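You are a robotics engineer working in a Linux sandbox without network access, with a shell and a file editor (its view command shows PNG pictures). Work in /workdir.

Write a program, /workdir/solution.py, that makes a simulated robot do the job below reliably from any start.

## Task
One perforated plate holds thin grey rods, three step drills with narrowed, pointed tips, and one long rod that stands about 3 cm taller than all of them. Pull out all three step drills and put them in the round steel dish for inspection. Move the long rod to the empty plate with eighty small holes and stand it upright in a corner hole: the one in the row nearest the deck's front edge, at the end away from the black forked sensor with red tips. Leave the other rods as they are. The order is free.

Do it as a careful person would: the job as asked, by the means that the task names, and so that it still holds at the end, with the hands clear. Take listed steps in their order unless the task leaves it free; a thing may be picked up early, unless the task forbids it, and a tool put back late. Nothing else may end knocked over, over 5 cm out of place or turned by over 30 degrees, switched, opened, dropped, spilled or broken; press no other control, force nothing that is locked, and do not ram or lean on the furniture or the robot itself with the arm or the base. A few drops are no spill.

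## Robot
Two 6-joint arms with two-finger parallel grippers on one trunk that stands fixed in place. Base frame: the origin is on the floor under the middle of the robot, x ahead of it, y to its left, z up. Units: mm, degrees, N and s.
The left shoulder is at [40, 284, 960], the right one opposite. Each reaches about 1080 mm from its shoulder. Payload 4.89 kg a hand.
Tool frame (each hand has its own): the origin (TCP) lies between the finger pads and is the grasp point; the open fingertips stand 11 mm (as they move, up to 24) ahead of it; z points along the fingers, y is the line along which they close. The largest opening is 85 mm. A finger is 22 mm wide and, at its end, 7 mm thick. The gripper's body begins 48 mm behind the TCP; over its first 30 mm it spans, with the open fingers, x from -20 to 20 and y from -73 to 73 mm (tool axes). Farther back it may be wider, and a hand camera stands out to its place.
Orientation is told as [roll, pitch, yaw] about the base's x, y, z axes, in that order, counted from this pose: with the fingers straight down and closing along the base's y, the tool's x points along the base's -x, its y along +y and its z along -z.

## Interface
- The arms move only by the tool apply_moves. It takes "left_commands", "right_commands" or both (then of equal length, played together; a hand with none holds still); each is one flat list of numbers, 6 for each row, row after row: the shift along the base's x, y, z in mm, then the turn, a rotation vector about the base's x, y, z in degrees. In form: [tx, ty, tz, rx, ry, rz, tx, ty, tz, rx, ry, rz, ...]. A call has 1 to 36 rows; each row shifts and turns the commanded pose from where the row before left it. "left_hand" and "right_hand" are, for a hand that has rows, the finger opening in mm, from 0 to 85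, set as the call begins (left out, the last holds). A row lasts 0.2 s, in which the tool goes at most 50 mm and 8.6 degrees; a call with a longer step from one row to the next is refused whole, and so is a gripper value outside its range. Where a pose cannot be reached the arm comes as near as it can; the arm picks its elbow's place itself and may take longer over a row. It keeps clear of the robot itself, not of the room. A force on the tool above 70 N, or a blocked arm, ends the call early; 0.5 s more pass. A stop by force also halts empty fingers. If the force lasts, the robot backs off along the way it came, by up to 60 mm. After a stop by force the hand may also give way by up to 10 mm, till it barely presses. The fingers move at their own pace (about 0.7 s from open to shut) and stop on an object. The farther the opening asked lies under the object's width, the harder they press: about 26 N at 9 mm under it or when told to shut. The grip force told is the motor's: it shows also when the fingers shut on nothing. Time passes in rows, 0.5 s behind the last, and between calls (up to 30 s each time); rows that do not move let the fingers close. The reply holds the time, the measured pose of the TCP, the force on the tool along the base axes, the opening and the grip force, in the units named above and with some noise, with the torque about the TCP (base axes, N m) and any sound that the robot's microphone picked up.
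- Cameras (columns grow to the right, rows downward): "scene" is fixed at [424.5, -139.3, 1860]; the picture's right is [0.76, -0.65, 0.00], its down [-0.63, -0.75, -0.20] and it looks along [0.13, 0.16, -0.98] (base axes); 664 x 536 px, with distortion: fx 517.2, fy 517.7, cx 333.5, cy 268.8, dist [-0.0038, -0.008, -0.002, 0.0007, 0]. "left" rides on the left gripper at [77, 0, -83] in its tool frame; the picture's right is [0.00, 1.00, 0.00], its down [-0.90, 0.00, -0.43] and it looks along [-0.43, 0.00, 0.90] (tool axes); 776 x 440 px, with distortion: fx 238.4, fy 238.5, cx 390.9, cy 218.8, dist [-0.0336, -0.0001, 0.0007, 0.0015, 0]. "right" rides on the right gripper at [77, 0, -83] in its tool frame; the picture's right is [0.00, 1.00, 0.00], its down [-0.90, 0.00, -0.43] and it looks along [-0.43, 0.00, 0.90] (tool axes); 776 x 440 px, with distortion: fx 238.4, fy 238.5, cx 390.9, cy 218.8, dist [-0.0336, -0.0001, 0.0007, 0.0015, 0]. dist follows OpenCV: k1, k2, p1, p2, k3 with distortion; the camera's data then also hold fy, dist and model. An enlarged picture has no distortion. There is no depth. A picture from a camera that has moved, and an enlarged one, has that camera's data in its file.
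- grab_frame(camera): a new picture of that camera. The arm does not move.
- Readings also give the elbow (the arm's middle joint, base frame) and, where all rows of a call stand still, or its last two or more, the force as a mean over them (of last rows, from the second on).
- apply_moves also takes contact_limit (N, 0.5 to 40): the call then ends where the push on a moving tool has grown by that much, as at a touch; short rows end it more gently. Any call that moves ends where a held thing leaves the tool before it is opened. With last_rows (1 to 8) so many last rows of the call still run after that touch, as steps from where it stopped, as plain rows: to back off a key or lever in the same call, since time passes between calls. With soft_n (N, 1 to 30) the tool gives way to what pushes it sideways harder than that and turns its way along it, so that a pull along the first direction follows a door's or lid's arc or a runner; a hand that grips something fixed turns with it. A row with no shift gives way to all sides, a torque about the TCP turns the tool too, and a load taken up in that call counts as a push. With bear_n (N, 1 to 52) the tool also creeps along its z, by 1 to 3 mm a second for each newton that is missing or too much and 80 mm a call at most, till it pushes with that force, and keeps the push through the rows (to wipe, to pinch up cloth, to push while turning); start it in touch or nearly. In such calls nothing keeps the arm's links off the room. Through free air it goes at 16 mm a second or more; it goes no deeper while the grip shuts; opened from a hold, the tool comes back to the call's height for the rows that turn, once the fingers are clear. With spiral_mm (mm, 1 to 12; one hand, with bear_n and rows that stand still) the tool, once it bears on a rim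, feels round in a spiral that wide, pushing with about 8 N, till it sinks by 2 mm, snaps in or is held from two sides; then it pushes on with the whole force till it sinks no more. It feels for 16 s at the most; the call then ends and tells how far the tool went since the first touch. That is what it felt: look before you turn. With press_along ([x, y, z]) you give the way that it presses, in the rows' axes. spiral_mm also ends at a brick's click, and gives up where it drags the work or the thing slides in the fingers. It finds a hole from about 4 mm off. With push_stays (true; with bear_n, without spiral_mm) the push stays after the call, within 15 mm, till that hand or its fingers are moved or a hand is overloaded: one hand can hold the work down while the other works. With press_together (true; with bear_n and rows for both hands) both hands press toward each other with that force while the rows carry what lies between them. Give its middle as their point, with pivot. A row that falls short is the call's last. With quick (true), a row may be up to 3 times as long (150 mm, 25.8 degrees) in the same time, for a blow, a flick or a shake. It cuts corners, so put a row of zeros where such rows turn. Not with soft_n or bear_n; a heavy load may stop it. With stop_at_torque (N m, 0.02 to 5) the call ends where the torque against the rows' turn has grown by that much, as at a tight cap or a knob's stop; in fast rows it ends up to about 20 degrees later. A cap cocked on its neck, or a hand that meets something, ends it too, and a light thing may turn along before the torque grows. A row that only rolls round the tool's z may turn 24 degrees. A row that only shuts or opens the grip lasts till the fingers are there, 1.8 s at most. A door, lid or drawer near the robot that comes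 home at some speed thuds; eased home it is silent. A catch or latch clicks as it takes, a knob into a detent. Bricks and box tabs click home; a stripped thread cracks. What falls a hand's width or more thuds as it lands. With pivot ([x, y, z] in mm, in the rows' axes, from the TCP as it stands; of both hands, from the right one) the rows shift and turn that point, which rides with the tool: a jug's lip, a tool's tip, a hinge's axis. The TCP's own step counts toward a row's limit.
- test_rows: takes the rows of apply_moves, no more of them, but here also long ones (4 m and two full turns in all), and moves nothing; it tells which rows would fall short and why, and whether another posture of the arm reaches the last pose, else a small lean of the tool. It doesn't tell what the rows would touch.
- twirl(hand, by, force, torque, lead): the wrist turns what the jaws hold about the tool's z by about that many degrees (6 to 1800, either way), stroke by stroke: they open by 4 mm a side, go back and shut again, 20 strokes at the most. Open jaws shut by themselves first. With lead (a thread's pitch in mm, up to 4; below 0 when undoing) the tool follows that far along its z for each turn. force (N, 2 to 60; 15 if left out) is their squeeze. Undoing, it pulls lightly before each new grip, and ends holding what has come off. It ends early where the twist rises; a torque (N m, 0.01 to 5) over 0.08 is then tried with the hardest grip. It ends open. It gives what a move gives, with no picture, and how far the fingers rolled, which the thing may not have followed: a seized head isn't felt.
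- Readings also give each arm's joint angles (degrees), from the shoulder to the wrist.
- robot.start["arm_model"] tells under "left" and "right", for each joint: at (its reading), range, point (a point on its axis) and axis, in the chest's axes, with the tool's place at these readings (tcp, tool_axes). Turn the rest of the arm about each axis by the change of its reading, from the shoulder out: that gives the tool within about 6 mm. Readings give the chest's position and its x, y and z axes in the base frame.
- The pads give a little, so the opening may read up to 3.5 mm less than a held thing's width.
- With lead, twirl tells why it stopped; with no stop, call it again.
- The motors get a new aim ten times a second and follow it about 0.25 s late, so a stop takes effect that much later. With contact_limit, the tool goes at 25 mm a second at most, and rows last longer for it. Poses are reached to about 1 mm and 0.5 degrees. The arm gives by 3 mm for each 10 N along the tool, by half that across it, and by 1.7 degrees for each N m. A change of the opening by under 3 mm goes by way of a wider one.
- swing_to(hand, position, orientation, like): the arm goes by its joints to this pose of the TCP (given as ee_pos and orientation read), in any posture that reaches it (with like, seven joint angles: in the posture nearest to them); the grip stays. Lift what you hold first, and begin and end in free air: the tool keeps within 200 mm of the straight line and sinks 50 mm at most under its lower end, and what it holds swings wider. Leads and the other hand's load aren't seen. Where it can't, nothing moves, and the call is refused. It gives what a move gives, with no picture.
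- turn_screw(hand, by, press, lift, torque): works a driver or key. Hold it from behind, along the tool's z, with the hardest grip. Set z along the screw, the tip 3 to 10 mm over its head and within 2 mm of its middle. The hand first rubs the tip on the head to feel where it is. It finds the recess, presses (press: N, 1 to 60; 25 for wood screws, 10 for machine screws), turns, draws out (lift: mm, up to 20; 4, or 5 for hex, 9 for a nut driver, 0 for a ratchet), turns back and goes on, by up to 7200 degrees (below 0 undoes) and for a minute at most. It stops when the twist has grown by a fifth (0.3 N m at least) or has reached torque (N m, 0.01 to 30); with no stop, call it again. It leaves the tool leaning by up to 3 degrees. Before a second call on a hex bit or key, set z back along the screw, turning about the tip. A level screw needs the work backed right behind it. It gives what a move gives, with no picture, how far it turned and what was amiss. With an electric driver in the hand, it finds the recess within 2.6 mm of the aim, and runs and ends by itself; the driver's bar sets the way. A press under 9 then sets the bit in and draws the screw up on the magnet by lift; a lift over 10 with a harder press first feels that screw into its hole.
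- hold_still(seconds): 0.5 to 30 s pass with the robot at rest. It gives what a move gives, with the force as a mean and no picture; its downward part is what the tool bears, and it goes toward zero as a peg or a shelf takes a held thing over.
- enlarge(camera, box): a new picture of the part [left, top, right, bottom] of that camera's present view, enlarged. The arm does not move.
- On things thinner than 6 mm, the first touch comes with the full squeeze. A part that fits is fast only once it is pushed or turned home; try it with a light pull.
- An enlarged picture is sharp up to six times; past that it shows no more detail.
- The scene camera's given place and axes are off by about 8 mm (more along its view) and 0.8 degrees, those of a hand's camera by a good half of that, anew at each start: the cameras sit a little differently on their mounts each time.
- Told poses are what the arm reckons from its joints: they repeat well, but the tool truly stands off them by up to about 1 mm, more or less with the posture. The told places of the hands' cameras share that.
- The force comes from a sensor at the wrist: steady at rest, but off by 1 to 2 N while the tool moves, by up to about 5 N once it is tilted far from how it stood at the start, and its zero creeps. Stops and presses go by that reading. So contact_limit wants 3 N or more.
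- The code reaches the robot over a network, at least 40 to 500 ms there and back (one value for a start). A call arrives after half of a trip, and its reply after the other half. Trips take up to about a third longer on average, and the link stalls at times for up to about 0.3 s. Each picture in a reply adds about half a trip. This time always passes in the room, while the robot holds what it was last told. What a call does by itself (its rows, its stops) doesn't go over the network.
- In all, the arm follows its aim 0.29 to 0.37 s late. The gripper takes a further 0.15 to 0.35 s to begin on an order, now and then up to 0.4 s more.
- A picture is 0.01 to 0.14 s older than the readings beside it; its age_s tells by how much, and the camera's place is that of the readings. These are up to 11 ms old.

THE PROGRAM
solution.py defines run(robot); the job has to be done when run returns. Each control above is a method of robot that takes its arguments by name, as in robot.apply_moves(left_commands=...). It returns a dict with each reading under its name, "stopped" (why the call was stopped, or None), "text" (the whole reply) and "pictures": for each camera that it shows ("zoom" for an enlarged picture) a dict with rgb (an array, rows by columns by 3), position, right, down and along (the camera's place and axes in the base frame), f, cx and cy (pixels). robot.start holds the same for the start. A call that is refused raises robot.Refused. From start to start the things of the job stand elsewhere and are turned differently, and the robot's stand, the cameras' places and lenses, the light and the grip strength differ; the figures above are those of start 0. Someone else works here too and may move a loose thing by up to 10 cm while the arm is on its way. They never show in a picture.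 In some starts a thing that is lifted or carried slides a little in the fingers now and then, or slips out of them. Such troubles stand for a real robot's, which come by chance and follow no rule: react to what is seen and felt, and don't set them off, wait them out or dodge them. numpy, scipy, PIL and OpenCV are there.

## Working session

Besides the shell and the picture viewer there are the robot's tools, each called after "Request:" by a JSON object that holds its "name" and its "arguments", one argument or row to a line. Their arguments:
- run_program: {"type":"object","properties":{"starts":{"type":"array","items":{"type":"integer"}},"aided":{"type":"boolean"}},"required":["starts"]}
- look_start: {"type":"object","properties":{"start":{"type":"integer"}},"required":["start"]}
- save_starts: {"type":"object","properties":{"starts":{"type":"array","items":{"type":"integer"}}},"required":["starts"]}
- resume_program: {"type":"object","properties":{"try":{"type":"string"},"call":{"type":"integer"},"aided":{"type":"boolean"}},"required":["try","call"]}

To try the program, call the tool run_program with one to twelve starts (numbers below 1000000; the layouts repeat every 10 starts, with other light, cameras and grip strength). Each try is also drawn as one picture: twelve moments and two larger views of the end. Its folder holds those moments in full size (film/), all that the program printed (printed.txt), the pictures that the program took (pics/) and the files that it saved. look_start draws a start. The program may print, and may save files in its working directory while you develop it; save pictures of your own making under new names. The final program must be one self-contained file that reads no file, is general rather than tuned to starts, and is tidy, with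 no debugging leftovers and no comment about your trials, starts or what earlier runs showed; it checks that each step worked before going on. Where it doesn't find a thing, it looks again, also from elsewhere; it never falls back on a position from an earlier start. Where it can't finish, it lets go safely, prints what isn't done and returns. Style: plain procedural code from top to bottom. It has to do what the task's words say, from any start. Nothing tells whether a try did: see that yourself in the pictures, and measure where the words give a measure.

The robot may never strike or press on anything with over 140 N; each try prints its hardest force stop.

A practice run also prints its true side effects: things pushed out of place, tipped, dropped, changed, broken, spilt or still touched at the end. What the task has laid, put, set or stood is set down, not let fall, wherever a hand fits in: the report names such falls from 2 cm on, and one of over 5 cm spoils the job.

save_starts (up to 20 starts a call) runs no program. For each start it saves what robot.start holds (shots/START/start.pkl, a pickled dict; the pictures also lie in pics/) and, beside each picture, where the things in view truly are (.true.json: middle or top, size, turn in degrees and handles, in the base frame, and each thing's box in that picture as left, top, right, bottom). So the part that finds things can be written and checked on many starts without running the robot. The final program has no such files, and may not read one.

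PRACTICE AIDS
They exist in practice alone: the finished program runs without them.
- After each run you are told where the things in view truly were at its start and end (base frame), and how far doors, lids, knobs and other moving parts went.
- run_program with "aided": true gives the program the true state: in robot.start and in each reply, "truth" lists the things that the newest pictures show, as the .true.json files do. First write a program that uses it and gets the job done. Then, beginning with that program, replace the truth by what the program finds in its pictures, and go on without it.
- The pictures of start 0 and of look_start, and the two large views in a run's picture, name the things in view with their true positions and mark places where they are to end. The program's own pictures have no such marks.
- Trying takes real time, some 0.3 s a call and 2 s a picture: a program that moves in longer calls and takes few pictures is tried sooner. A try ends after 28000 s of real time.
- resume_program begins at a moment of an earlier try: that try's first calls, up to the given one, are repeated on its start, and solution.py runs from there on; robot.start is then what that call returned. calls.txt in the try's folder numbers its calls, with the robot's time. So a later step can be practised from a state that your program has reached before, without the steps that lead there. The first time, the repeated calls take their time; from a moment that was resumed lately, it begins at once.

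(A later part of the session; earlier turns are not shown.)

Request:
{"name": "run_program", "arguments": {
  "starts": [300,301,302,303,304,305,306,307,308,309]
}}

```text
start 300: the program ran to its end; ended at 272 s after 122 calls; force stops 0; side effects: none; picture: runs/016_start300/film.png
truly, at the start (base frame, mm): step drill middle [958.0, -79.0, 906.0], turned 10.0 degrees; weighing dish middle [420.0, -121.0, 820.0], turned 38.0 degrees; step drill middle [959.0, -10.0, 906.0], turned -90.0 degrees; step drill middle [958.0, -27.0, 906.0], turned -40.0 degrees; long carbide rod middle [958.0, -44.0, 924.0], turned -90.0 degrees; plate D row 1 hole 10 top [614.0, -72.0, 865.0], turned -89.0 degrees; green start button middle [536.0, -385.0, 850.0], slid to -0.0 (shut 0.0, open 4.0); eighty-hole perforated plate middle [674.0, 6.0, 876.0], turned -89.0 degrees; black stop button middle [536.0, -435.0, 850.0], slid to -0.0 (shut 0.0, open 4.0); blue count clear button middle [536.0, -485.0, 850.0], slid to -0.0 (shut 0.0, open 4.0); thin carbide rod middle [838.0, 78.0, 907.0], turned -90.0 degrees; thin carbide rod middle [838.0, 61.0, 907.0], turned -53.0 degrees; thin carbide rod middle [836.0, -76.0, 907.0], turned -117.0 degrees; thin carbide rod middle [838.0, 44.0, 907.0], turned -16.0 degrees; console emergency stop middle [519.0, -600.0, 935.0], slid to 0.0 (shut 0.0, open 8.0); thin carbide rod middle [838.0, 27.0, 907.0], turned 21.0 degrees
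truly, at the end (base frame, mm): step drill middle [418.0, -113.0, 822.0], turned -87.0 degrees; weighing dish middle [420.0, -123.0, 820.0], turned 40.0 degrees; step drill middle [419.0, -123.0, 817.0], turned -47.0 degrees; step drill middle [417.0, -133.0, 819.0], turned -101.0 degrees; long carbide rod middle [613.0, -72.0, 924.0], turned -80.0 degrees; plate D row 1 hole 10 top [614.0, -72.0, 865.0], turned -89.0 degrees; console emergency stop middle [519.0, -600.0, 935.0], slid to 0.0 (shut 0.0, open 8.0); eighty-hole perforated plate middle [674.0, 6.0, 876.0], turned -89.0 degrees; green start button middle [536.0, -385.0, 850.0], slid to -0.0 (shut 0.0, open 4.0); cell light switch middle [531.0, -556.0, 852.0], turned to 90.0 degrees (shut 0.0, open 90.0); blue count clear button middle [536.0, -485.0, 850.0], slid to -0.0 (shut 0.0, open 4.0); black stop button middle [536.0, -435.0, 850.0], slid to -0.0 (shut 0.0, open 4.0); main switch middle [531.0, -631.0, 852.0], turned to 90.0 degrees (shut 0.0, open 90.0); thin carbide rod middle [836.0, -76.0, 907.0], turned -117.0 degrees; thin carbide rod middle [836.0, -59.0, 907.0], turned -154.0 degrees; thin carbide rod middle [836.0, -42.0, 907.0], turned 169.0 degrees
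truly, parts that move: green start button slides from 0 (shut) to 4 (open) mm: -0 at the start, -0 to -0 on the way, -0 at the end; black stop button slides from 0 (shut) to 4 (open) mm: -0 at the start, -0 to -0 on the way, -0 at the end; blue count clear button slides from 0 (shut) to 4 (open) mm: -0 at the start, -0 to -0 on the way, -0 at the end; console emergency stop slides from 0 (shut) to 8 (open) mm: 0 at the start, 0 to 0 on the way, 0 at the end; cell light switch turns from 0 (shut) to 90 (open) degrees: 90 at the start, 90 to 90 on the way, 90 at the end; main switch turns from 0 (shut) to 90 (open) degrees: 90 at the start, 90 to 90 on the way, 90 at the end; jaws drawer slides from 0 (shut) to 420 (open) mm: 0 at the start, 0 to 0 on the way, 0 at the end; collets drawer slides from 0 (shut) to 420 (open) mm: 0 at the start, 0 to 0 on the way, 0 at the end
Done: the three step drills lie in the dish and the long rod stands in its hole.

start 301: the program ran to its end; ended at 276 s after 119 calls; force stops 0; side effects: none; picture: runs/016_start301/film.png
truly, at the start (base frame, mm): step drill middle [958.0, -129.0, 906.0], turned 10.0 degrees; weighing dish middle [419.0, -154.0, 820.0], turned 147.0 degrees; step drill middle [959.0, -60.0, 906.0], turned -90.0 degrees; step drill middle [958.0, -77.0, 906.0], turned -40.0 degrees; long carbide rod middle [958.0, -94.0, 924.0], turned -90.0 degrees; plate D row 1 hole 10 top [614.0, -122.0, 865.0], turned -89.0 degrees; green start button middle [536.0, -435.0, 850.0], slid to -0.0 (shut 0.0, open 4.0); black stop button middle [536.0, -485.0, 850.0], slid to -0.0 (shut 0.0, open 4.0); blue count clear button middle [536.0, -535.0, 850.0], slid to -0.0 (shut 0.0, open 4.0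); eighty-hole perforated plate middle [674.0, -44.0, 876.0], turned -89.0 degrees; console emergency stop middle [519.0, -650.0, 935.0], slid to 0.0 (shut 0.0, open 8.0); thin carbide rod middle [838.0, 28.0, 907.0], turned -90.0 degrees; cell light switch middle [531.0, -606.0, 852.0], turned to 90.0 degrees (shut 0.0, open 90.0); thin carbide rod middle [836.0, -126.0, 907.0], turned -117.0 degrees; thin carbide rod middle [838.0, 11.0, 907.0], turned -53.0 degrees; thin carbide rod middle [836.0, -109.0, 907.0], turned -154.0 degrees
truly, at the end (base frame, mm): step drill middle [418.0, -148.0, 822.0], turned -87.0 degrees; weighing dish middle [418.0, -158.0, 820.0], turned 150.0 degrees; step drill middle [418.0, -158.0, 816.0], turned 91.0 degrees; step drill middle [417.0, -167.0, 822.0], turned -100.0 degrees; long carbide rod middle [615.0, -123.0, 924.0], turned -80.0 degrees; plate D row 1 hole 10 top [614.0, -122.0, 865.0], turned -89.0 degrees; console emergency stop middle [519.0, -650.0, 935.0], slid to 0.0 (shut 0.0, open 8.0); eighty-hole perforated plate middle [674.0, -44.0, 876.0], turned -89.0 degrees; cell light switch middle [531.0, -606.0, 852.0], turned to 90.0 degrees (shut 0.0, open 90.0); green start button middle [536.0, -435.0, 850.0], slid to -0.0 (shut 0.0, open 4.0); blue count clear button middle [536.0, -535.0, 850.0], slid to -0.0 (shut 0.0, open 4.0); main switch middle [531.0, -681.0, 852.0], turned to 90.0 degrees (shut 0.0, open 90.0); black stop button middle [536.0, -485.0, 850.0], slid to -0.0 (shut 0.0, open 4.0); thin carbide rod middle [836.0, -126.0, 907.0], turned -117.0 degrees; thin carbide rod middle [836.0, -109.0, 907.0], turned -154.0 degrees; thin carbide rod middle [836.0, -92.0, 907.0], turned 169.0 degrees
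truly, parts that move: green start button slides from 0 (shut) to 4 (open) mm: -0 at the start, -0 to -0 on the way, -0 at the end; black stop button slides from 0 (shut) to 4 (open) mm: -0 at the start, -0 to -0 on the way, -0 at the end; blue count clear button slides from 0 (shut) to 4 (open) mm: -0 at the start, -0 to -0 on the way, -0 at the end; console emergency stop slides from 0 (shut) to 8 (open) mm: 0 at the start, 0 to 0 on the way, 0 at the end; cell light switch turns from 0 (shut) to 90 (open) degrees: 90 at the start, 90 to 90 on the way, 90 at the end; main switch turns from 0 (shut) to 90 (open) degrees: 90 at the start, 90 to 90 on the way, 90 at the end; jaws drawer slides from 0 (shut) to 420 (open) mm: 0 at the start, 0 to 0 on the way, 0 at the end
Done: the three step drills lie in the dish and the long rod stands in its hole.

start 302: the program ran to its end; ended at 238 s after 119 calls; force stops 0; side effects: none; picture: runs/016_start302/film.png
truly, at the start (base frame, mm): step drill middle [958.0, -28.0, 906.0], turned 10.0 degrees; weighing dish middle [413.0, 189.0, 820.0], turned 85.0 degrees; step drill middle [959.0, 40.0, 906.0], turned -90.0 degrees; step drill middle [958.0, 23.0, 906.0], turned -40.0 degrees; long carbide rod middle [958.0, 6.0, 924.0], turned -90.0 degrees; plate D row 1 hole 10 top [614.0, -22.0, 865.0], turned -89.0 degrees; green start button middle [536.0, -335.0, 850.0], slid to -0.0 (shut 0.0, open 4.0); eighty-hole perforated plate middle [674.0, 56.0, 876.0], turned -89.0 degrees; black stop button middle [536.0, -385.0, 850.0], slid to -0.0 (shut 0.0, open 4.0); thin carbide rod middle [838.0, 128.0, 907.0], turned -90.0 degrees; cranked gripper jaw middle [823.0, 348.0, 806.0],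 turned -90.0 degrees; thin carbide rod middle [838.0, 111.0, 907.0], turned -53.0 degrees; thin carbide rod middle [856.0, 128.0, 907.0], turned -90.0 degrees; thin carbide rod middle [838.0, 94.0, 907.0], turned -16.0 degrees; blue count clear button middle [536.0, -435.0, 850.0], slid to -0.0 (shut 0.0, open 4.0); thin carbide rod middle [838.0, 77.0, 907.0], turned 21.0 degrees
truly, at the end (base frame, mm): step drill middle [412.0, 191.0, 828.0], turned -50.0 degrees; weighing dish middle [413.0, 189.0, 820.0], turned 85.0 degrees; step drill middle [413.0, 189.0, 816.0], turned 77.0 degrees; step drill middle [412.0, 179.0, 822.0], turned -96.0 degrees; long carbide rod middle [616.0, -23.0, 924.0], turned -80.0 degrees; plate D row 1 hole 10 top [615.0, -23.0, 865.0], turned -89.0 degrees; console emergency stop middle [519.0, -550.0, 935.0], slid to 0.0 (shut 0.0, open 8.0); eighty-hole perforated plate middle [675.0, 56.0, 876.0], turned -89.0 degrees; cell light switch middle [532.0, -506.0, 852.0], turned to 90.0 degrees (shut 0.0, open 90.0); blue count clear button middle [536.0, -435.0, 850.0], slid to -0.0 (shut 0.0, open 4.0); main switch middle [532.0, -581.0, 852.0], turned to 90.0 degrees (shut 0.0, open 90.0); black stop button middle [536.0, -385.0, 850.0], slid to -0.0 (shut 0.0, open 4.0); green start button middle [536.0, -335.0, 850.0], slid to -0.0 (shut 0.0, open 4.0); jaws drawer middle [452.0, 285.0, 687.0], slid to 0.0 (shut 0.0, open 420.0); thin carbide rod middle [838.0, 128.0, 907.0], turned -90.0 degrees; thin carbide rod middle [838.0, 111.0, 907.0], turned -53.0 degrees
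truly, parts that move: green start button slides from 0 (shut) to 4 (open) mm: -0 at the start, -0 to -0 on the way, -0 at the end; black stop button slides from 0 (shut) to 4 (open) mm: -0 at the start, -0 to -0 on the way, -0 at the end; blue count clear button slides from 0 (shut) to 4 (open) mm: -0 at the start, -0 to -0 on the way, -0 at the end; console emergency stop slides from 0 (shut) to 8 (open) mm: 0 at the start, 0 to 0 on the way, 0 at the end; cell light switch turns from 0 (shut) to 90 (open) degrees: 90 at the start, 90 to 90 on the way, 90 at the end; main switch turns from 0 (shut) to 90 (open) degrees: 90 at the start, 90 to 90 on the way, 90 at the end; jaws drawer slides from 0 (shut) to 420 (open) mm: 0 at the start, 0 to 0 on the way, 0 at the end
Done: the three step drills lie in the dish and the long rod stands in its hole.

start 303: the program ran to its end; ended at 253 s after 120 calls; force stops 0; side effects: none; picture: runs/016_start303/film.png
truly, at the start (base frame, mm): step drill middle [958.0, -79.0, 906.0], turned 10.0 degrees; weighing dish middle [384.0, 21.0, 820.0], turned 70.0 degrees; step drill middle [959.0, -10.0, 906.0], turned -90.0 degrees; step drill middle [958.0, -27.0, 906.0], turned -40.0 degrees; long carbide rod middle [958.0, -44.0, 924.0], turned -90.0 degrees; plate D row 1 hole 10 top [614.0, -72.0, 865.0], turned -89.0 degrees; green start button middle [536.0, -385.0, 850.0], slid to -0.0 (shut 0.0, open 4.0); black stop button middle [536.0, -435.0, 850.0], slid to -0.0 (shut 0.0, open 4.0); eighty-hole perforated plate middle [674.0, 6.0, 876.0], turned -89.0 degrees; blue count clear button middle [536.0, -485.0, 850.0], slid to -0.0 (shut 0.0, open 4.0); thin carbide rod middle [836.0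, -76.0, 907.0], turned -117.0 degrees; thin carbide rod middle [836.0, -59.0, 907.0], turned -154.0 degrees; thin carbide rod middle [836.0, -42.0, 907.0], turned 169.0 degrees; thin carbide rod middle [837.0, -25.0, 907.0], turned 132.0 degrees; console emergency stop middle [519.0, -600.0, 935.0], slid to 0.0 (shut 0.0, open 8.0); thin carbide rod middle [837.0, -8.0, 907.0], turned 95.0 degrees
truly, at the end (base frame, mm): step drill middle [383.0, 26.0, 821.0], turned -86.0 degrees; weighing dish middle [384.0, 17.0, 820.0], turned 73.0 degrees; step drill middle [384.0, 17.0, 816.0], turned 89.0 degrees; step drill middle [383.0, 7.0, 822.0], turned -98.0 degrees; long carbide rod middle [615.0, -72.0, 924.0], turned -80.0 degrees; plate D row 1 hole 10 top [615.0, -73.0, 865.0], turned -89.0 degrees; console emergency stop middle [519.0, -600.0, 935.0], slid to 0.0 (shut 0.0, open 8.0); eighty-hole perforated plate middle [675.0, 6.0, 876.0], turned -89.0 degrees; cell light switch middle [531.0, -556.0, 852.0], turned to 90.0 degrees (shut 0.0, open 90.0); blue count clear button middle [536.0, -485.0, 850.0], slid to -0.0 (shut 0.0, open 4.0); main switch middle [531.0, -631.0, 852.0], turned to 90.0 degrees (shut 0.0, open 90.0); black stop button middle [536.0, -435.0, 850.0], slid to -0.0 (shut 0.0, open 4.0); green start button middle [536.0, -385.0, 850.0], slid to -0.0 (shut 0.0, open 4.0); jaws drawer middle [452.0, 235.0, 687.0], slid to 0.0 (shut 0.0, open 420.0); thin carbide rod middle [837.0, 9.0, 907.0], turned 58.0 degrees; thin carbide rod middle [837.0, 27.0, 907.0], turned 21.0 degrees
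truly, parts that move: green start button slides from 0 (shut) to 4 (open) mm: -0 at the start, -0 to -0 on the way, -0 at the end; black stop button slides from 0 (shut) to 4 (open) mm: -0 at the start, -0 to -0 on the way, -0 at the end; blue count clear button slides from 0 (shut) to 4 (open) mm: -0 at the start, -0 to -0 on the way, -0 at the end; console emergency stop slides from 0 (shut) to 8 (open) mm: 0 at the start, 0 to 0 on the way, 0 at the end; cell light switch turns from 0 (shut) to 90 (open) degrees: 90 at the start, 90 to 90 on the way, 90 at the end; main switch turns from 0 (shut) to 90 (open) degrees: 90 at the start, 90 to 90 on the way, 90 at the end; jaws drawer slides from 0 (shut) to 420 (open) mm: 0 at the start, 0 to 0 on the way, 0 at the end
Done: the three step drills lie in the dish and the long rod stands in its hole.

start 304: the program ran to its end; ended at 373 s after 165 calls; force stops 0; side effects: none; picture: runs/016_start304/film.png
truly, at the start (base frame, mm): step drill middle [958.0, -79.0, 906.0], turned 10.0 degrees; weighing dish middle [311.0, -33.0, 820.0], turned -21.0 degrees; step drill middle [959.0, -10.0, 906.0], turned -90.0 degrees; step drill middle [958.0, -27.0, 906.0], turned -40.0 degrees; long carbide rod middle [958.0, -44.0, 924.0], turned -90.0 degrees; plate D row 1 hole 10 top [614.0, -72.0, 865.0], turned -89.0 degrees; green start button middle [536.0, -385.0, 850.0], slid to -0.0 (shut 0.0, open 4.0); eighty-hole perforated plate middle [674.0, 6.0, 876.0], turned -89.0 degrees; black stop button middle [536.0, -435.0, 850.0], slid to -0.0 (shut 0.0, open 4.0); thin carbide rod middle [836.0, -76.0, 907.0], turned -117.0 degrees; thin carbide rod middle [836.0, -59.0, 907.0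], turned -154.0 degrees; thin carbide rod middle [836.0, -42.0, 907.0], turned 169.0 degrees; blue count clear button middle [536.0, -485.0, 850.0], slid to -0.0 (shut 0.0, open 4.0); thin carbide rod middle [837.0, -25.0, 907.0], turned 132.0 degrees; thin carbide rod middle [837.0, -8.0, 907.0], turned 95.0 degrees; thin carbide rod middle [837.0, 9.0, 907.0], turned 58.0 degrees
truly, at the end (base frame, mm): step drill middle [307.0, -28.0, 822.0], turned -89.0 degrees; weighing dish middle [308.0, -37.0, 820.0], turned -20.0 degrees; step drill middle [307.0, -37.0, 815.0], turned -111.0 degrees; step drill middle [308.0, -46.0, 821.0], turned -83.0 degrees; long carbide rod middle [613.0, -72.0, 924.0], turned -83.0 degrees; plate D row 1 hole 10 top [614.0, -72.0, 865.0], turned -89.0 degrees; console emergency stop middle [519.0, -600.0, 935.0], slid to 0.0 (shut 0.0, open 8.0); cell light switch middle [531.0, -556.0, 852.0], turned to 90.0 degrees (shut 0.0, open 90.0); blue count clear button middle [536.0, -485.0, 850.0], slid to -0.0 (shut 0.0, open 4.0); eighty-hole perforated plate middle [674.0, 6.0, 876.0], turned -89.0 degrees; black stop button middle [536.0, -435.0, 850.0], slid to -0.0 (shut 0.0, open 4.0); green start button middle [536.0, -385.0, 850.0], slid to -0.0 (shut 0.0, open 4.0)
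truly, parts that move: green start button slides from 0 (shut) to 4 (open) mm: -0 at the start, -0 to -0 on the way, -0 at the end; black stop button slides from 0 (shut) to 4 (open) mm: -0 at the start, -0 to -0 on the way, -0 at the end; blue count clear button slides from 0 (shut) to 4 (open) mm: -0 at the start, -0 to -0 on the way, -0 at the end; console emergency stop slides from 0 (shut) to 8 (open) mm: 0 at the start, 0 to 0 on the way, 0 at the end; cell light switch turns from 0 (shut) to 90 (open) degrees: 90 at the start, 90 to 90 on the way, 90 at the end; main switch turns from 0 (shut) to 90 (open) degrees: 90 at the start, 90 to 90 on the way, 90 at the end; jaws drawer slides from 0 (shut) to 420 (open) mm: 0 at the start, 0 to 0 on the way, 0 at the end; collets drawer slides from 0 (shut) to 420 (open) mm: 0 at the start, 0 to 0 on the way, 0 at the end
put_in_dish: the step drill slipped out of the fingers
Done: the three step drills lie in the dish and the long rod stands in its hole.

start 305: the program ran to its end; ended at 282 s after 120 calls; force stops 0; side effects: none; picture: runs/016_start305/film.png
truly, at the start (base frame, mm): step drill middle [958.0, -128.0, 906.0], turned 10.0 degrees; weighing dish middle [311.0, -28.0, 820.0], turned -73.0 degrees; step drill middle [959.0, -60.0, 906.0], turned -90.0 degrees; step drill middle [958.0, -77.0, 906.0], turned -40.0 degrees; long carbide rod middle [958.0, -94.0, 924.0], turned -90.0 degrees; plate D row 1 hole 10 top [614.0, -122.0, 865.0], turned -89.0 degrees; eighty-hole perforated plate middle [674.0, -44.0, 876.0], turned -89.0 degrees; green start button middle [536.0, -435.0, 850.0], slid to -0.0 (shut 0.0, open 4.0); thin carbide rod middle [838.0, 28.0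, 907.0], turned -90.0 degrees; thin carbide rod middle [838.0, 11.0, 907.0], turned -53.0 degrees; thin carbide rod middle [838.0, -6.0, 907.0], turned -16.0 degrees; black stop button middle [536.0, -485.0, 850.0], slid to -0.0 (shut 0.0, open 4.0); thin carbide rod middle [856.0, 28.0, 907.0], turned -90.0 degrees; thin carbide rod middle [838.0, -23.0, 907.0], turned 21.0 degrees; thin carbide rod middle [837.0, -40.0, 907.0], turned 58.0 degrees; thin carbide rod middle [837.0, -58.0, 907.0], turned 95.0 degrees
truly, at the end (base frame, mm): step drill middle [308.0, -20.0, 822.0], turned -87.0 degrees; weighing dish middle [311.0, -30.0, 820.0], turned -72.0 degrees; step drill middle [310.0, -29.0, 815.0], turned 92.0 degrees; step drill middle [308.0, -39.0, 818.0], turned 152.0 degrees; long carbide rod middle [614.0, -122.0, 924.0], turned -80.0 degrees; plate D row 1 hole 10 top [614.0, -122.0, 865.0], turned -89.0 degrees; console emergency stop middle [519.0, -650.0, 935.0], slid to 0.0 (shut 0.0, open 8.0); cell light switch middle [532.0, -606.0, 852.0], turned to 90.0 degrees (shut 0.0, open 90.0); blue count clear button middle [536.0, -535.0, 850.0], slid to -0.0 (shut 0.0, open 4.0); main switch middle [532.0, -681.0, 852.0], turned to 90.0 degrees (shut 0.0, open 90.0); black stop button middle [536.0, -485.0, 850.0], slid to -0.0 (shut 0.0, open 4.0); eighty-hole perforated plate middle [674.0, -44.0, 876.0], turned -89.0 degrees; green start button middle [536.0, -435.0, 850.0], slid to -0.0 (shut 0.0, open 4.0); jaws drawer middle [452.0, 185.0, 687.0], slid to 0.0 (shut 0.0, open 420.0)
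truly, parts that move: green start button slides from 0 (shut) to 4 (open) mm: -0 at the start, -0 to -0 on the way, -0 at the end; black stop button slides from 0 (shut) to 4 (open) mm: -0 at the start, -0 to -0 on the way, -0 at the end; console emergency stop slides from 0 (shut) to 8 (open) mm: 0 at the start, 0 to 0 on the way, 0 at the end; blue count clear button slides from 0 (shut) to 4 (open) mm: -0 at the start, -0 to -0 on the way, -0 at the end; cell light switch turns from 0 (shut) to 90 (open) degrees: 90 at the start, 90 to 90 on the way, 90 at the end; main switch turns from 0 (shut) to 90 (open) degrees: 90 at the start, 90 to 90 on the way, 90 at the end; jaws drawer slides from 0 (shut) to 420 (open) mm: 0 at the start, 0 to 0 on the way, 0 at the end; collets drawer slides from 0 (shut) to 420 (open) mm: 0 at the start, 0 to 0 on the way, 0 at the end
Done: the three step drills lie in the dish and the long rod stands in its hole.

start 306: the program ran to its end; ended at 283 s after 117 calls; force stops 0; side effects: none; picture: runs/016_start306/film.png
truly, at the start (base frame, mm): step drill middle [958.0, -29.0, 906.0], turned 10.0 degrees; weighing dish middle [348.0, 370.0, 820.0], turned -174.0 degrees; step drill middle [959.0, 40.0, 906.0], turned -90.0 degrees; step drill middle [958.0, 23.0, 906.0], turned -40.0 degrees; long carbide rod middle [958.0, 6.0, 924.0], turned -90.0 degrees; plate D row 1 hole 10 top [614.0, -22.0, 865.0], turned -89.0 degrees; green start button middle [536.0, -335.0, 850.0], slid to -0.0 (shut 0.0, open 4.0); black stop button middle [536.0, -385.0, 850.0], slid to -0.0 (shut 0.0, open 4.0); blue count clear button middle [536.0, -435.0, 850.0], slid to -0.0 (shut 0.0, open 4.0); eighty-hole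 perforated plate middle [674.0, 56.0, 876.0], turned -89.0 degrees; console emergency stop middle [519.0, -550.0, 935.0], slid to 0.0 (shut 0.0, open 8.0); cell light switch middle [531.0, -506.0, 852.0], turned to 90.0 degrees (shut 0.0, open 90.0); thin carbide rod middle [838.0, 128.0, 907.0], turned -90.0 degrees; thin carbide rod middle [838.0, 111.0, 907.0], turned -53.0 degrees; thin carbide rod middle [838.0, 94.0, 907.0], turned -16.0 degrees; thin carbide rod middle [836.0, -26.0, 907.0], turned -117.0 degrees
truly, at the end (base frame, mm): step drill middle [351.0, 357.0, 820.0], turned 63.0 degrees; weighing dish middle [353.0, 369.0, 820.0], turned -172.0 degrees; step drill middle [352.0, 368.0, 815.0], turned 177.0 degrees; step drill middle [357.0, 377.0, 819.0], turned 58.0 degrees; long carbide rod middle [614.0, -22.0, 924.0], turned -80.0 degrees; plate D row 1 hole 10 top [614.0, -22.0, 865.0], turned -89.0 degrees; console emergency stop middle [519.0, -550.0, 935.0], slid to 0.0 (shut 0.0, open 8.0); cell light switch middle [531.0, -506.0, 852.0], turned to 90.0 degrees (shut 0.0, open 90.0); blue count clear button middle [536.0, -435.0, 850.0], slid to -0.0 (shut 0.0, open 4.0); main switch middle [531.0, -581.0, 852.0], turned to 90.0 degrees (shut 0.0, open 90.0); black stop button middle [536.0, -385.0, 850.0], slid to -0.0 (shut 0.0, open 4.0); jaws drawer middle [452.0, 285.0, 687.0], slid to 0.0 (shut 0.0, open 420.0); green start button middle [536.0, -335.0, 850.0], slid to -0.0 (shut 0.0, open 4.0)
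truly, parts that move: green start button slides from 0 (shut) to 4 (open) mm: -0 at the start, -0 to -0 on the way, -0 at the end; black stop button slides from 0 (shut) to 4 (open) mm: -0 at the start, -0 to -0 on the way, -0 at the end; blue count clear button slides from 0 (shut) to 4 (open) mm: -0 at the start, -0 to -0 on the way, -0 at the end; console emergency stop slides from 0 (shut) to 8 (open) mm: 0 at the start, 0 to 0 on the way, 0 at the end; cell light switch turns from 0 (shut) to 90 (open) degrees: 90 at the start, 90 to 90 on the way, 90 at the end; main switch turns from 0 (shut) to 90 (open) degrees: 90 at the start, 90 to 90 on the way, 90 at the end; jaws drawer slides from 0 (shut) to 420 (open) mm: 0 at the start, 0 to 0 on the way, 0 at the end; collets drawer slides from 0 (shut) to 420 (open) mm: 0 at the start, 0 to 0 on the way, 0 at the end
Done: the three step drills lie in the dish and the long rod stands in its hole.

start 307: the program ran to its end; ended at 296 s after 120 calls; force stops 0; side effects: none; picture: runs/016_start307/film.png
truly, at the start (base frame, mm): step drill middle [958.0, -78.0, 906.0], turned 10.0 degrees; weighing dish middle [463.0, 22.0, 820.0], turned 36.0 degrees; step drill middle [959.0, -10.0, 906.0], turned -90.0 degrees; step drill middle [958.0, -27.0, 906.0], turned -40.0 degrees; long carbide rod middle [958.0, -44.0, 924.0], turned -90.0 degrees; plate D row 1 hole 10 top [614.0, -72.0, 865.0], turned -89.0 degrees; green start button middle [536.0, -385.0, 850.0], slid to -0.0 (shut 0.0, open 4.0); black stop button middle [536.0, -435.0, 850.0], slid to -0.0 (shut 0.0, open 4.0); eighty-hole perforated plate middle [674.0, 6.0, 876.0], turned -89.0 degrees; blue count clear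 button middle [536.0, -485.0, 850.0], slid to -0.0 (shut 0.0, open 4.0); thin carbide rod middle [838.0, 78.0, 907.0], turned -90.0 degrees; console emergency stop middle [519.0, -600.0, 935.0], slid to 0.0 (shut 0.0, open 8.0); thin carbide rod middle [838.0, 61.0, 907.0], turned -53.0 degrees; thin carbide rod middle [856.0, 78.0, 907.0], turned -90.0 degrees; thin carbide rod middle [838.0, 44.0, 907.0], turned -16.0 degrees; thin carbide rod middle [838.0, 27.0, 907.0], turned 21.0 degrees
truly, at the end (base frame, mm): step drill middle [459.0, 30.0, 824.0], turned -84.0 degrees; weighing dish middle [461.0, 19.0, 820.0], turned 38.0 degrees; step drill middle [461.0, 21.0, 817.0], turned 74.0 degrees; step drill middle [460.0, 11.0, 819.0], turned -99.0 degrees; long carbide rod middle [614.0, -72.0, 924.0], turned -80.0 degrees; plate D row 1 hole 10 top [614.0, -72.0, 865.0], turned -89.0 degrees; eighty-hole perforated plate middle [674.0, 6.0, 876.0], turned -89.0 degrees; console emergency stop middle [519.0, -600.0, 935.0], slid to 0.0 (shut 0.0, open 8.0); thin carbide rod middle [837.0, 10.0, 907.0], turned 58.0 degrees; thin carbide rod middle [838.0, 27.0, 907.0], turned 21.0 degrees; thin carbide rod middle [837.0, -8.0, 907.0], turned 95.0 degrees; thin carbide rod middle [838.0, 44.0, 907.0], turned -16.0 degrees; thin carbide rod middle [837.0, -25.0, 907.0], turned 132.0 degrees; thin carbide rod middle [838.0, 61.0, 907.0], turned -53.0 degrees; thin carbide rod middle [836.0, -42.0, 907.0], turned 169.0 degrees; thin carbide rod middle [838.0, 78.0, 907.0], turned -90.0 degrees
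truly, parts that move: green start button slides from 0 (shut) to 4 (open) mm: -0 at the start, -0 to -0 on the way, -0 at the end; black stop button slides from 0 (shut) to 4 (open) mm: -0 at the start, -0 to -0 on the way, -0 at the end; blue count clear button slides from 0 (shut) to 4 (open) mm: -0 at the start, -0 to -0 on the way, -0 at the end; console emergency stop slides from 0 (shut) to 8 (open) mm: 0 at the start, 0 to 0 on the way, 0 at the end; cell light switch turns from 0 (shut) to 90 (open) degrees: 90 at the start, 90 to 90 on the way, 90 at the end; main switch turns from 0 (shut) to 90 (open) degrees: 90 at the start, 90 to 90 on the way, 90 at the end; jaws drawer slides from 0 (shut) to 420 (open) mm: 0 at the start, 0 to 0 on the way, 0 at the end
Done: the three step drills lie in the dish and the long rod stands in its hole.

start 308: the program ran to its end; ended at 455 s after 213 calls; force stops 0; side effects: none; picture: runs/016_start308/film.png
truly, at the start (base frame, mm): step drill middle [958.0, -129.0, 906.0], turned 10.0 degrees; weighing dish middle [357.0, -157.0, 820.0], turned -70.0 degrees; step drill middle [959.0, -60.0, 906.0], turned -90.0 degrees; step drill middle [958.0, -77.0, 906.0], turned -40.0 degrees; long carbide rod middle [958.0, -94.0, 924.0], turned -90.0 degrees; plate D row 1 hole 10 top [614.0, -122.0, 865.0], turned -89.0 degrees; green start button middle [536.0, -435.0, 850.0], slid to -0.0 (shut 0.0, open 4.0); black stop button middle [536.0, -485.0, 850.0], slid to -0.0 (shut 0.0, open 4.0); blue count clear button middle [536.0, -535.0, 850.0], slid to -0.0 (shut 0.0, open 4.0); console emergency stop middle [519.0, -650.0, 935.0], slid to 0.0 (shut 0.0, open 8.0); cell light switch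 middle [531.0, -606.0, 852.0], turned to 90.0 degrees (shut 0.0, open 90.0); eighty-hole perforated plate middle [674.0, -44.0, 876.0], turned -89.0 degrees; thin carbide rod middle [836.0, -126.0, 907.0], turned -117.0 degrees; thin carbide rod middle [836.0, -109.0, 907.0], turned -154.0 degrees; main switch middle [531.0, -681.0, 852.0], turned to 90.0 degrees (shut 0.0, open 90.0); thin carbide rod middle [836.0, -92.0, 907.0], turned 169.0 degrees
truly, at the end (base frame, mm): step drill middle [356.0, -154.0, 821.0], turned -92.0 degrees; weighing dish middle [358.0, -163.0, 820.0], turned -67.0 degrees; step drill middle [357.0, -164.0, 816.0], turned -87.0 degrees; step drill middle [358.0, -173.0, 822.0], turned -90.0 degrees; long carbide rod middle [614.0, -122.0, 924.0], turned -78.0 degrees; plate D row 1 hole 10 top [614.0, -122.0, 865.0], turned -89.0 degrees; console emergency stop middle [519.0, -650.0, 935.0], slid to 0.0 (shut 0.0, open 8.0); cell light switch middle [531.0, -606.0, 852.0], turned to 90.0 degrees (shut 0.0, open 90.0); blue count clear button middle [536.0, -535.0, 850.0], slid to -0.0 (shut 0.0, open 4.0); eighty-hole perforated plate middle [674.0, -44.0, 876.0], turned -89.0 degrees; main switch middle [531.0, -681.0, 852.0], turned to 90.0 degrees (shut 0.0, open 90.0); black stop button middle [536.0, -485.0, 850.0], slid to -0.0 (shut 0.0, open 4.0); green start button middle [536.0, -435.0, 850.0], slid to -0.0 (shut 0.0, open 4.0)
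truly, parts that move: green start button slides from 0 (shut) to 4 (open) mm: -0 at the start, -0 to -0 on the way, -0 at the end; black stop button slides from 0 (shut) to 4 (open) mm: -0 at the start, -0 to -0 on the way, -0 at the end; blue count clear button slides from 0 (shut) to 4 (open) mm: -0 at the start, -0 to -0 on the way, -0 at the end; console emergency stop slides from 0 (shut) to 8 (open) mm: 0 at the start, 0 to 0 on the way, 0 at the end; cell light switch turns from 0 (shut) to 90 (open) degrees: 90 at the start, 90 to 90 on the way, 90 at the end; main switch turns from 0 (shut) to 90 (open) degrees: 90 at the start, 90 to 90 on the way, 90 at the end; jaws drawer slides from 0 (shut) to 420 (open) mm: 0 at the start, 0 to 0 on the way, 0 at the end; narrow cupboard door turns from 0 (shut) to 100 (open) degrees: 0 at the start, 0 to 0 on the way, 0 at the end
put_in_dish: the step drill slipped out of the fingers
put_in_dish: the step drill slipped out of the fingers
Done: the three step drills lie in the dish and the long rod stands in its hole.

start 309: the program ran to its end; ended at 255 s after 120 calls; force stops 0; side effects: none; picture: runs/016_start309/film.png
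truly, at the start (base frame, mm): step drill middle [958.0, -29.0, 906.0], turned 10.0 degrees; weighing dish middle [332.0, 2.0, 820.0], turned -34.0 degrees; step drill middle [959.0, 40.0, 906.0], turned -90.0 degrees; step drill middle [958.0, 23.0, 906.0], turned -40.0 degrees; long carbide rod middle [958.0, 6.0, 924.0], turned -90.0 degrees; plate D row 1 hole 10 top [614.0, -22.0, 865.0], turned -89.0 degrees; green start button middle [536.0, -335.0, 850.0], slid to -0.0 (shut 0.0, open 4.0); black stop button middle [536.0, -385.0, 850.0], slid to -0.0 (shut 0.0, open 4.0); thin carbide rod middle [836.0, -26.0, 907.0], turned -117.0 degrees; blue count clear button middle [536.0, -435.0, 850.0], slid to -0.0 (shut 0.0, open 4.0); eighty-hole perforated plate middle [674.0, 56.0, 876.0], turned -89.0 degrees; thin carbide rod middle [836.0, -9.0, 907.0], turned -154.0 degrees; thin carbide rod middle [836.0, 8.0, 907.0], turned 169.0 degrees; thin carbide rod middle [837.0, 25.0, 907.0], turned 132.0 degrees; console emergency stop middle [519.0, -550.0, 935.0], slid to 0.0 (shut 0.0, open 8.0); thin carbide rod middle [838.0, 128.0, 907.0], turned -90.0 degrees
truly, at the end (base frame, mm): step drill middle [330.0, 10.0, 823.0], turned -87.0 degrees; weighing dish middle [332.0, -1.0, 820.0], turned -32.0 degrees; step drill middle [332.0, 1.0, 816.0], turned 85.0 degrees; step drill middle [331.0, -10.0, 822.0], turned -94.0 degrees; long carbide rod middle [615.0, -22.0, 924.0], turned -81.0 degrees; plate D row 1 hole 10 top [615.0, -22.0, 865.0], turned -89.0 degrees; console emergency stop middle [519.0, -550.0, 935.0], slid to 0.0 (shut 0.0, open 8.0); cell light switch middle [531.0, -506.0, 852.0], turned to 90.0 degrees (shut 0.0, open 90.0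); eighty-hole perforated plate middle [675.0, 56.0, 876.0], turned -89.0 degrees; blue count clear button middle [536.0, -435.0, 850.0], slid to -0.0 (shut 0.0, open 4.0); main switch middle [531.0, -581.0, 852.0], turned to 90.0 degrees (shut 0.0, open 90.0); black stop button middle [536.0, -385.0, 850.0], slid to -0.0 (shut 0.0, open 4.0); green start button middle [536.0, -335.0, 850.0], slid to -0.0 (shut 0.0, open 4.0)
truly, parts that move: green start button slides from 0 (shut) to 4 (open) mm: -0 at the start, -0 to -0 on the way, -0 at the end; black stop button slides from 0 (shut) to 4 (open) mm: -0 at the start, -0 to -0 on the way, -0 at the end; blue count clear button slides from 0 (shut) to 4 (open) mm: -0 at the start, -0 to -0 on the way, -0 at the end; console emergency stop slides from 0 (shut) to 8 (open) mm: 0 at the start, 0 to 0 on the way, 0 at the end; cell light switch turns from 0 (shut) to 90 (open) degrees: 90 at the start, 90 to 90 on the way, 90 at the end; main switch turns from 0 (shut) to 90 (open) degrees: 90 at the start, 90 to 90 on the way, 90 at the end; jaws drawer slides from 0 (shut) to 420 (open) mm: 0 at the start, 0 to 0 on the way, 0 at the end; collets drawer slides from 0 (shut) to 420 (open) mm: 0 at the start, 0 to 0 on the way, 0 at the end
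Done: the three step drills lie in the dish and the long rod stands in its hole.
```

View /workdir/runs/016_start308/film.png

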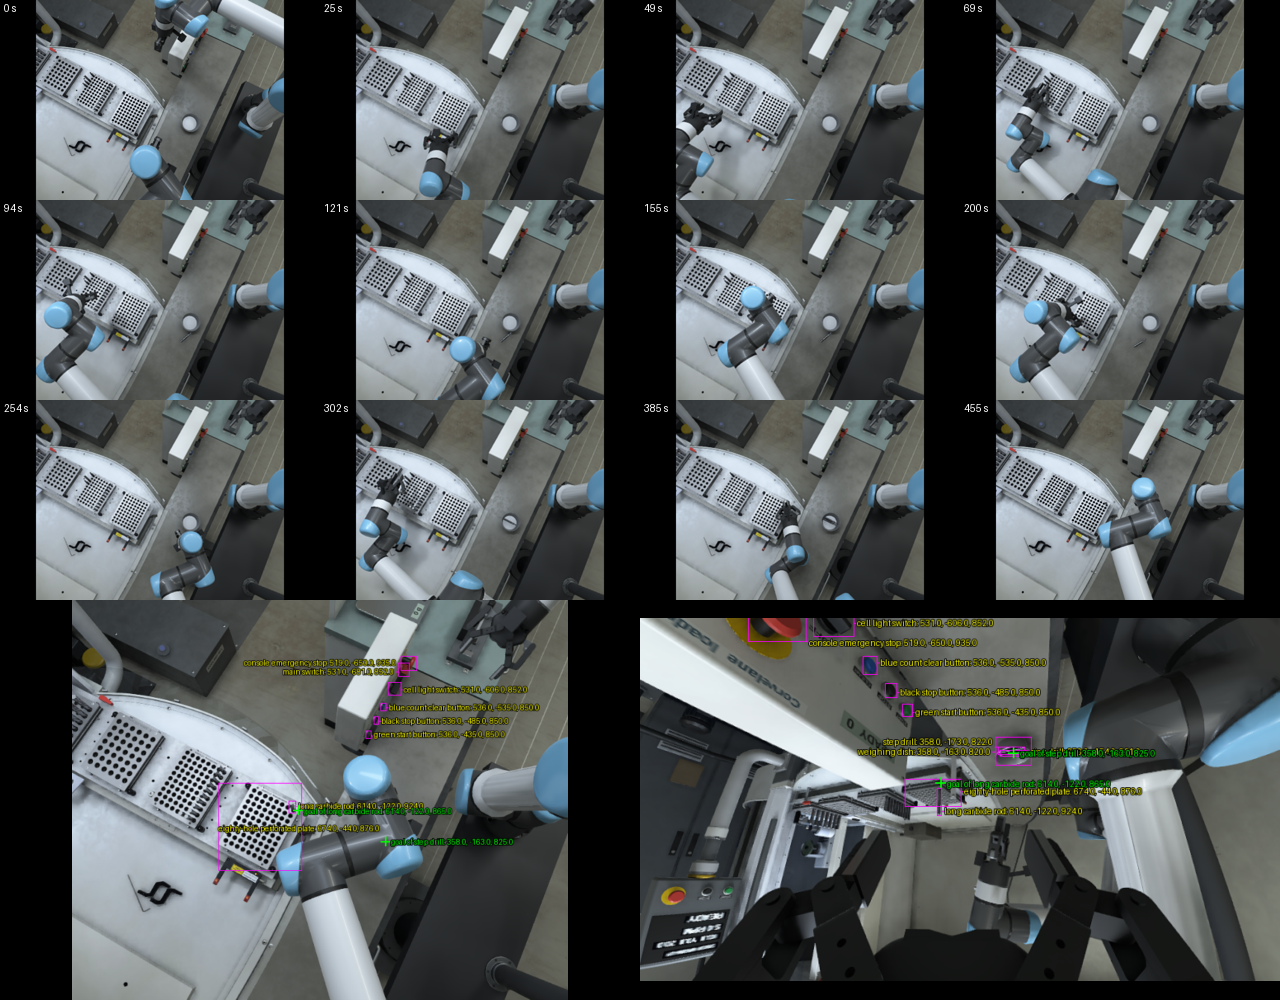

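View /workdir/runs/016_start304/film.png

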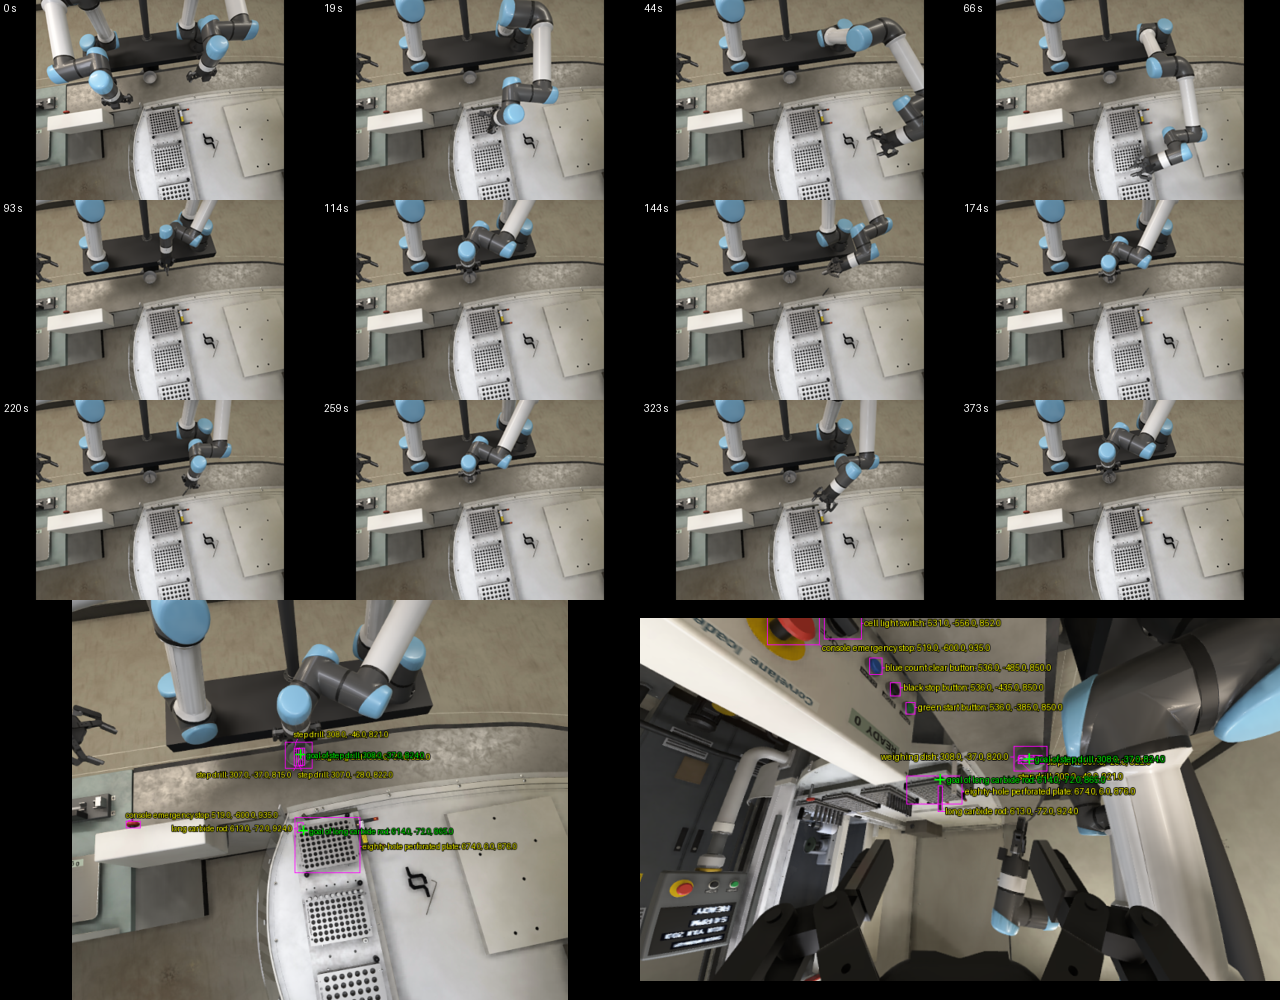

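```bash
cd /workdir; cmp solution.py dev/v_final2.py && echo "solution.py is the tested file"; cat runs/016_start30*/printed.txt | sort | uniq -c
```

```text
solution.py is the tested file
     10 Done: the three step drills lie in the dish and the long rod stands in its hole.
      3 put_in_dish: the step drill slipped out of the fingers
```

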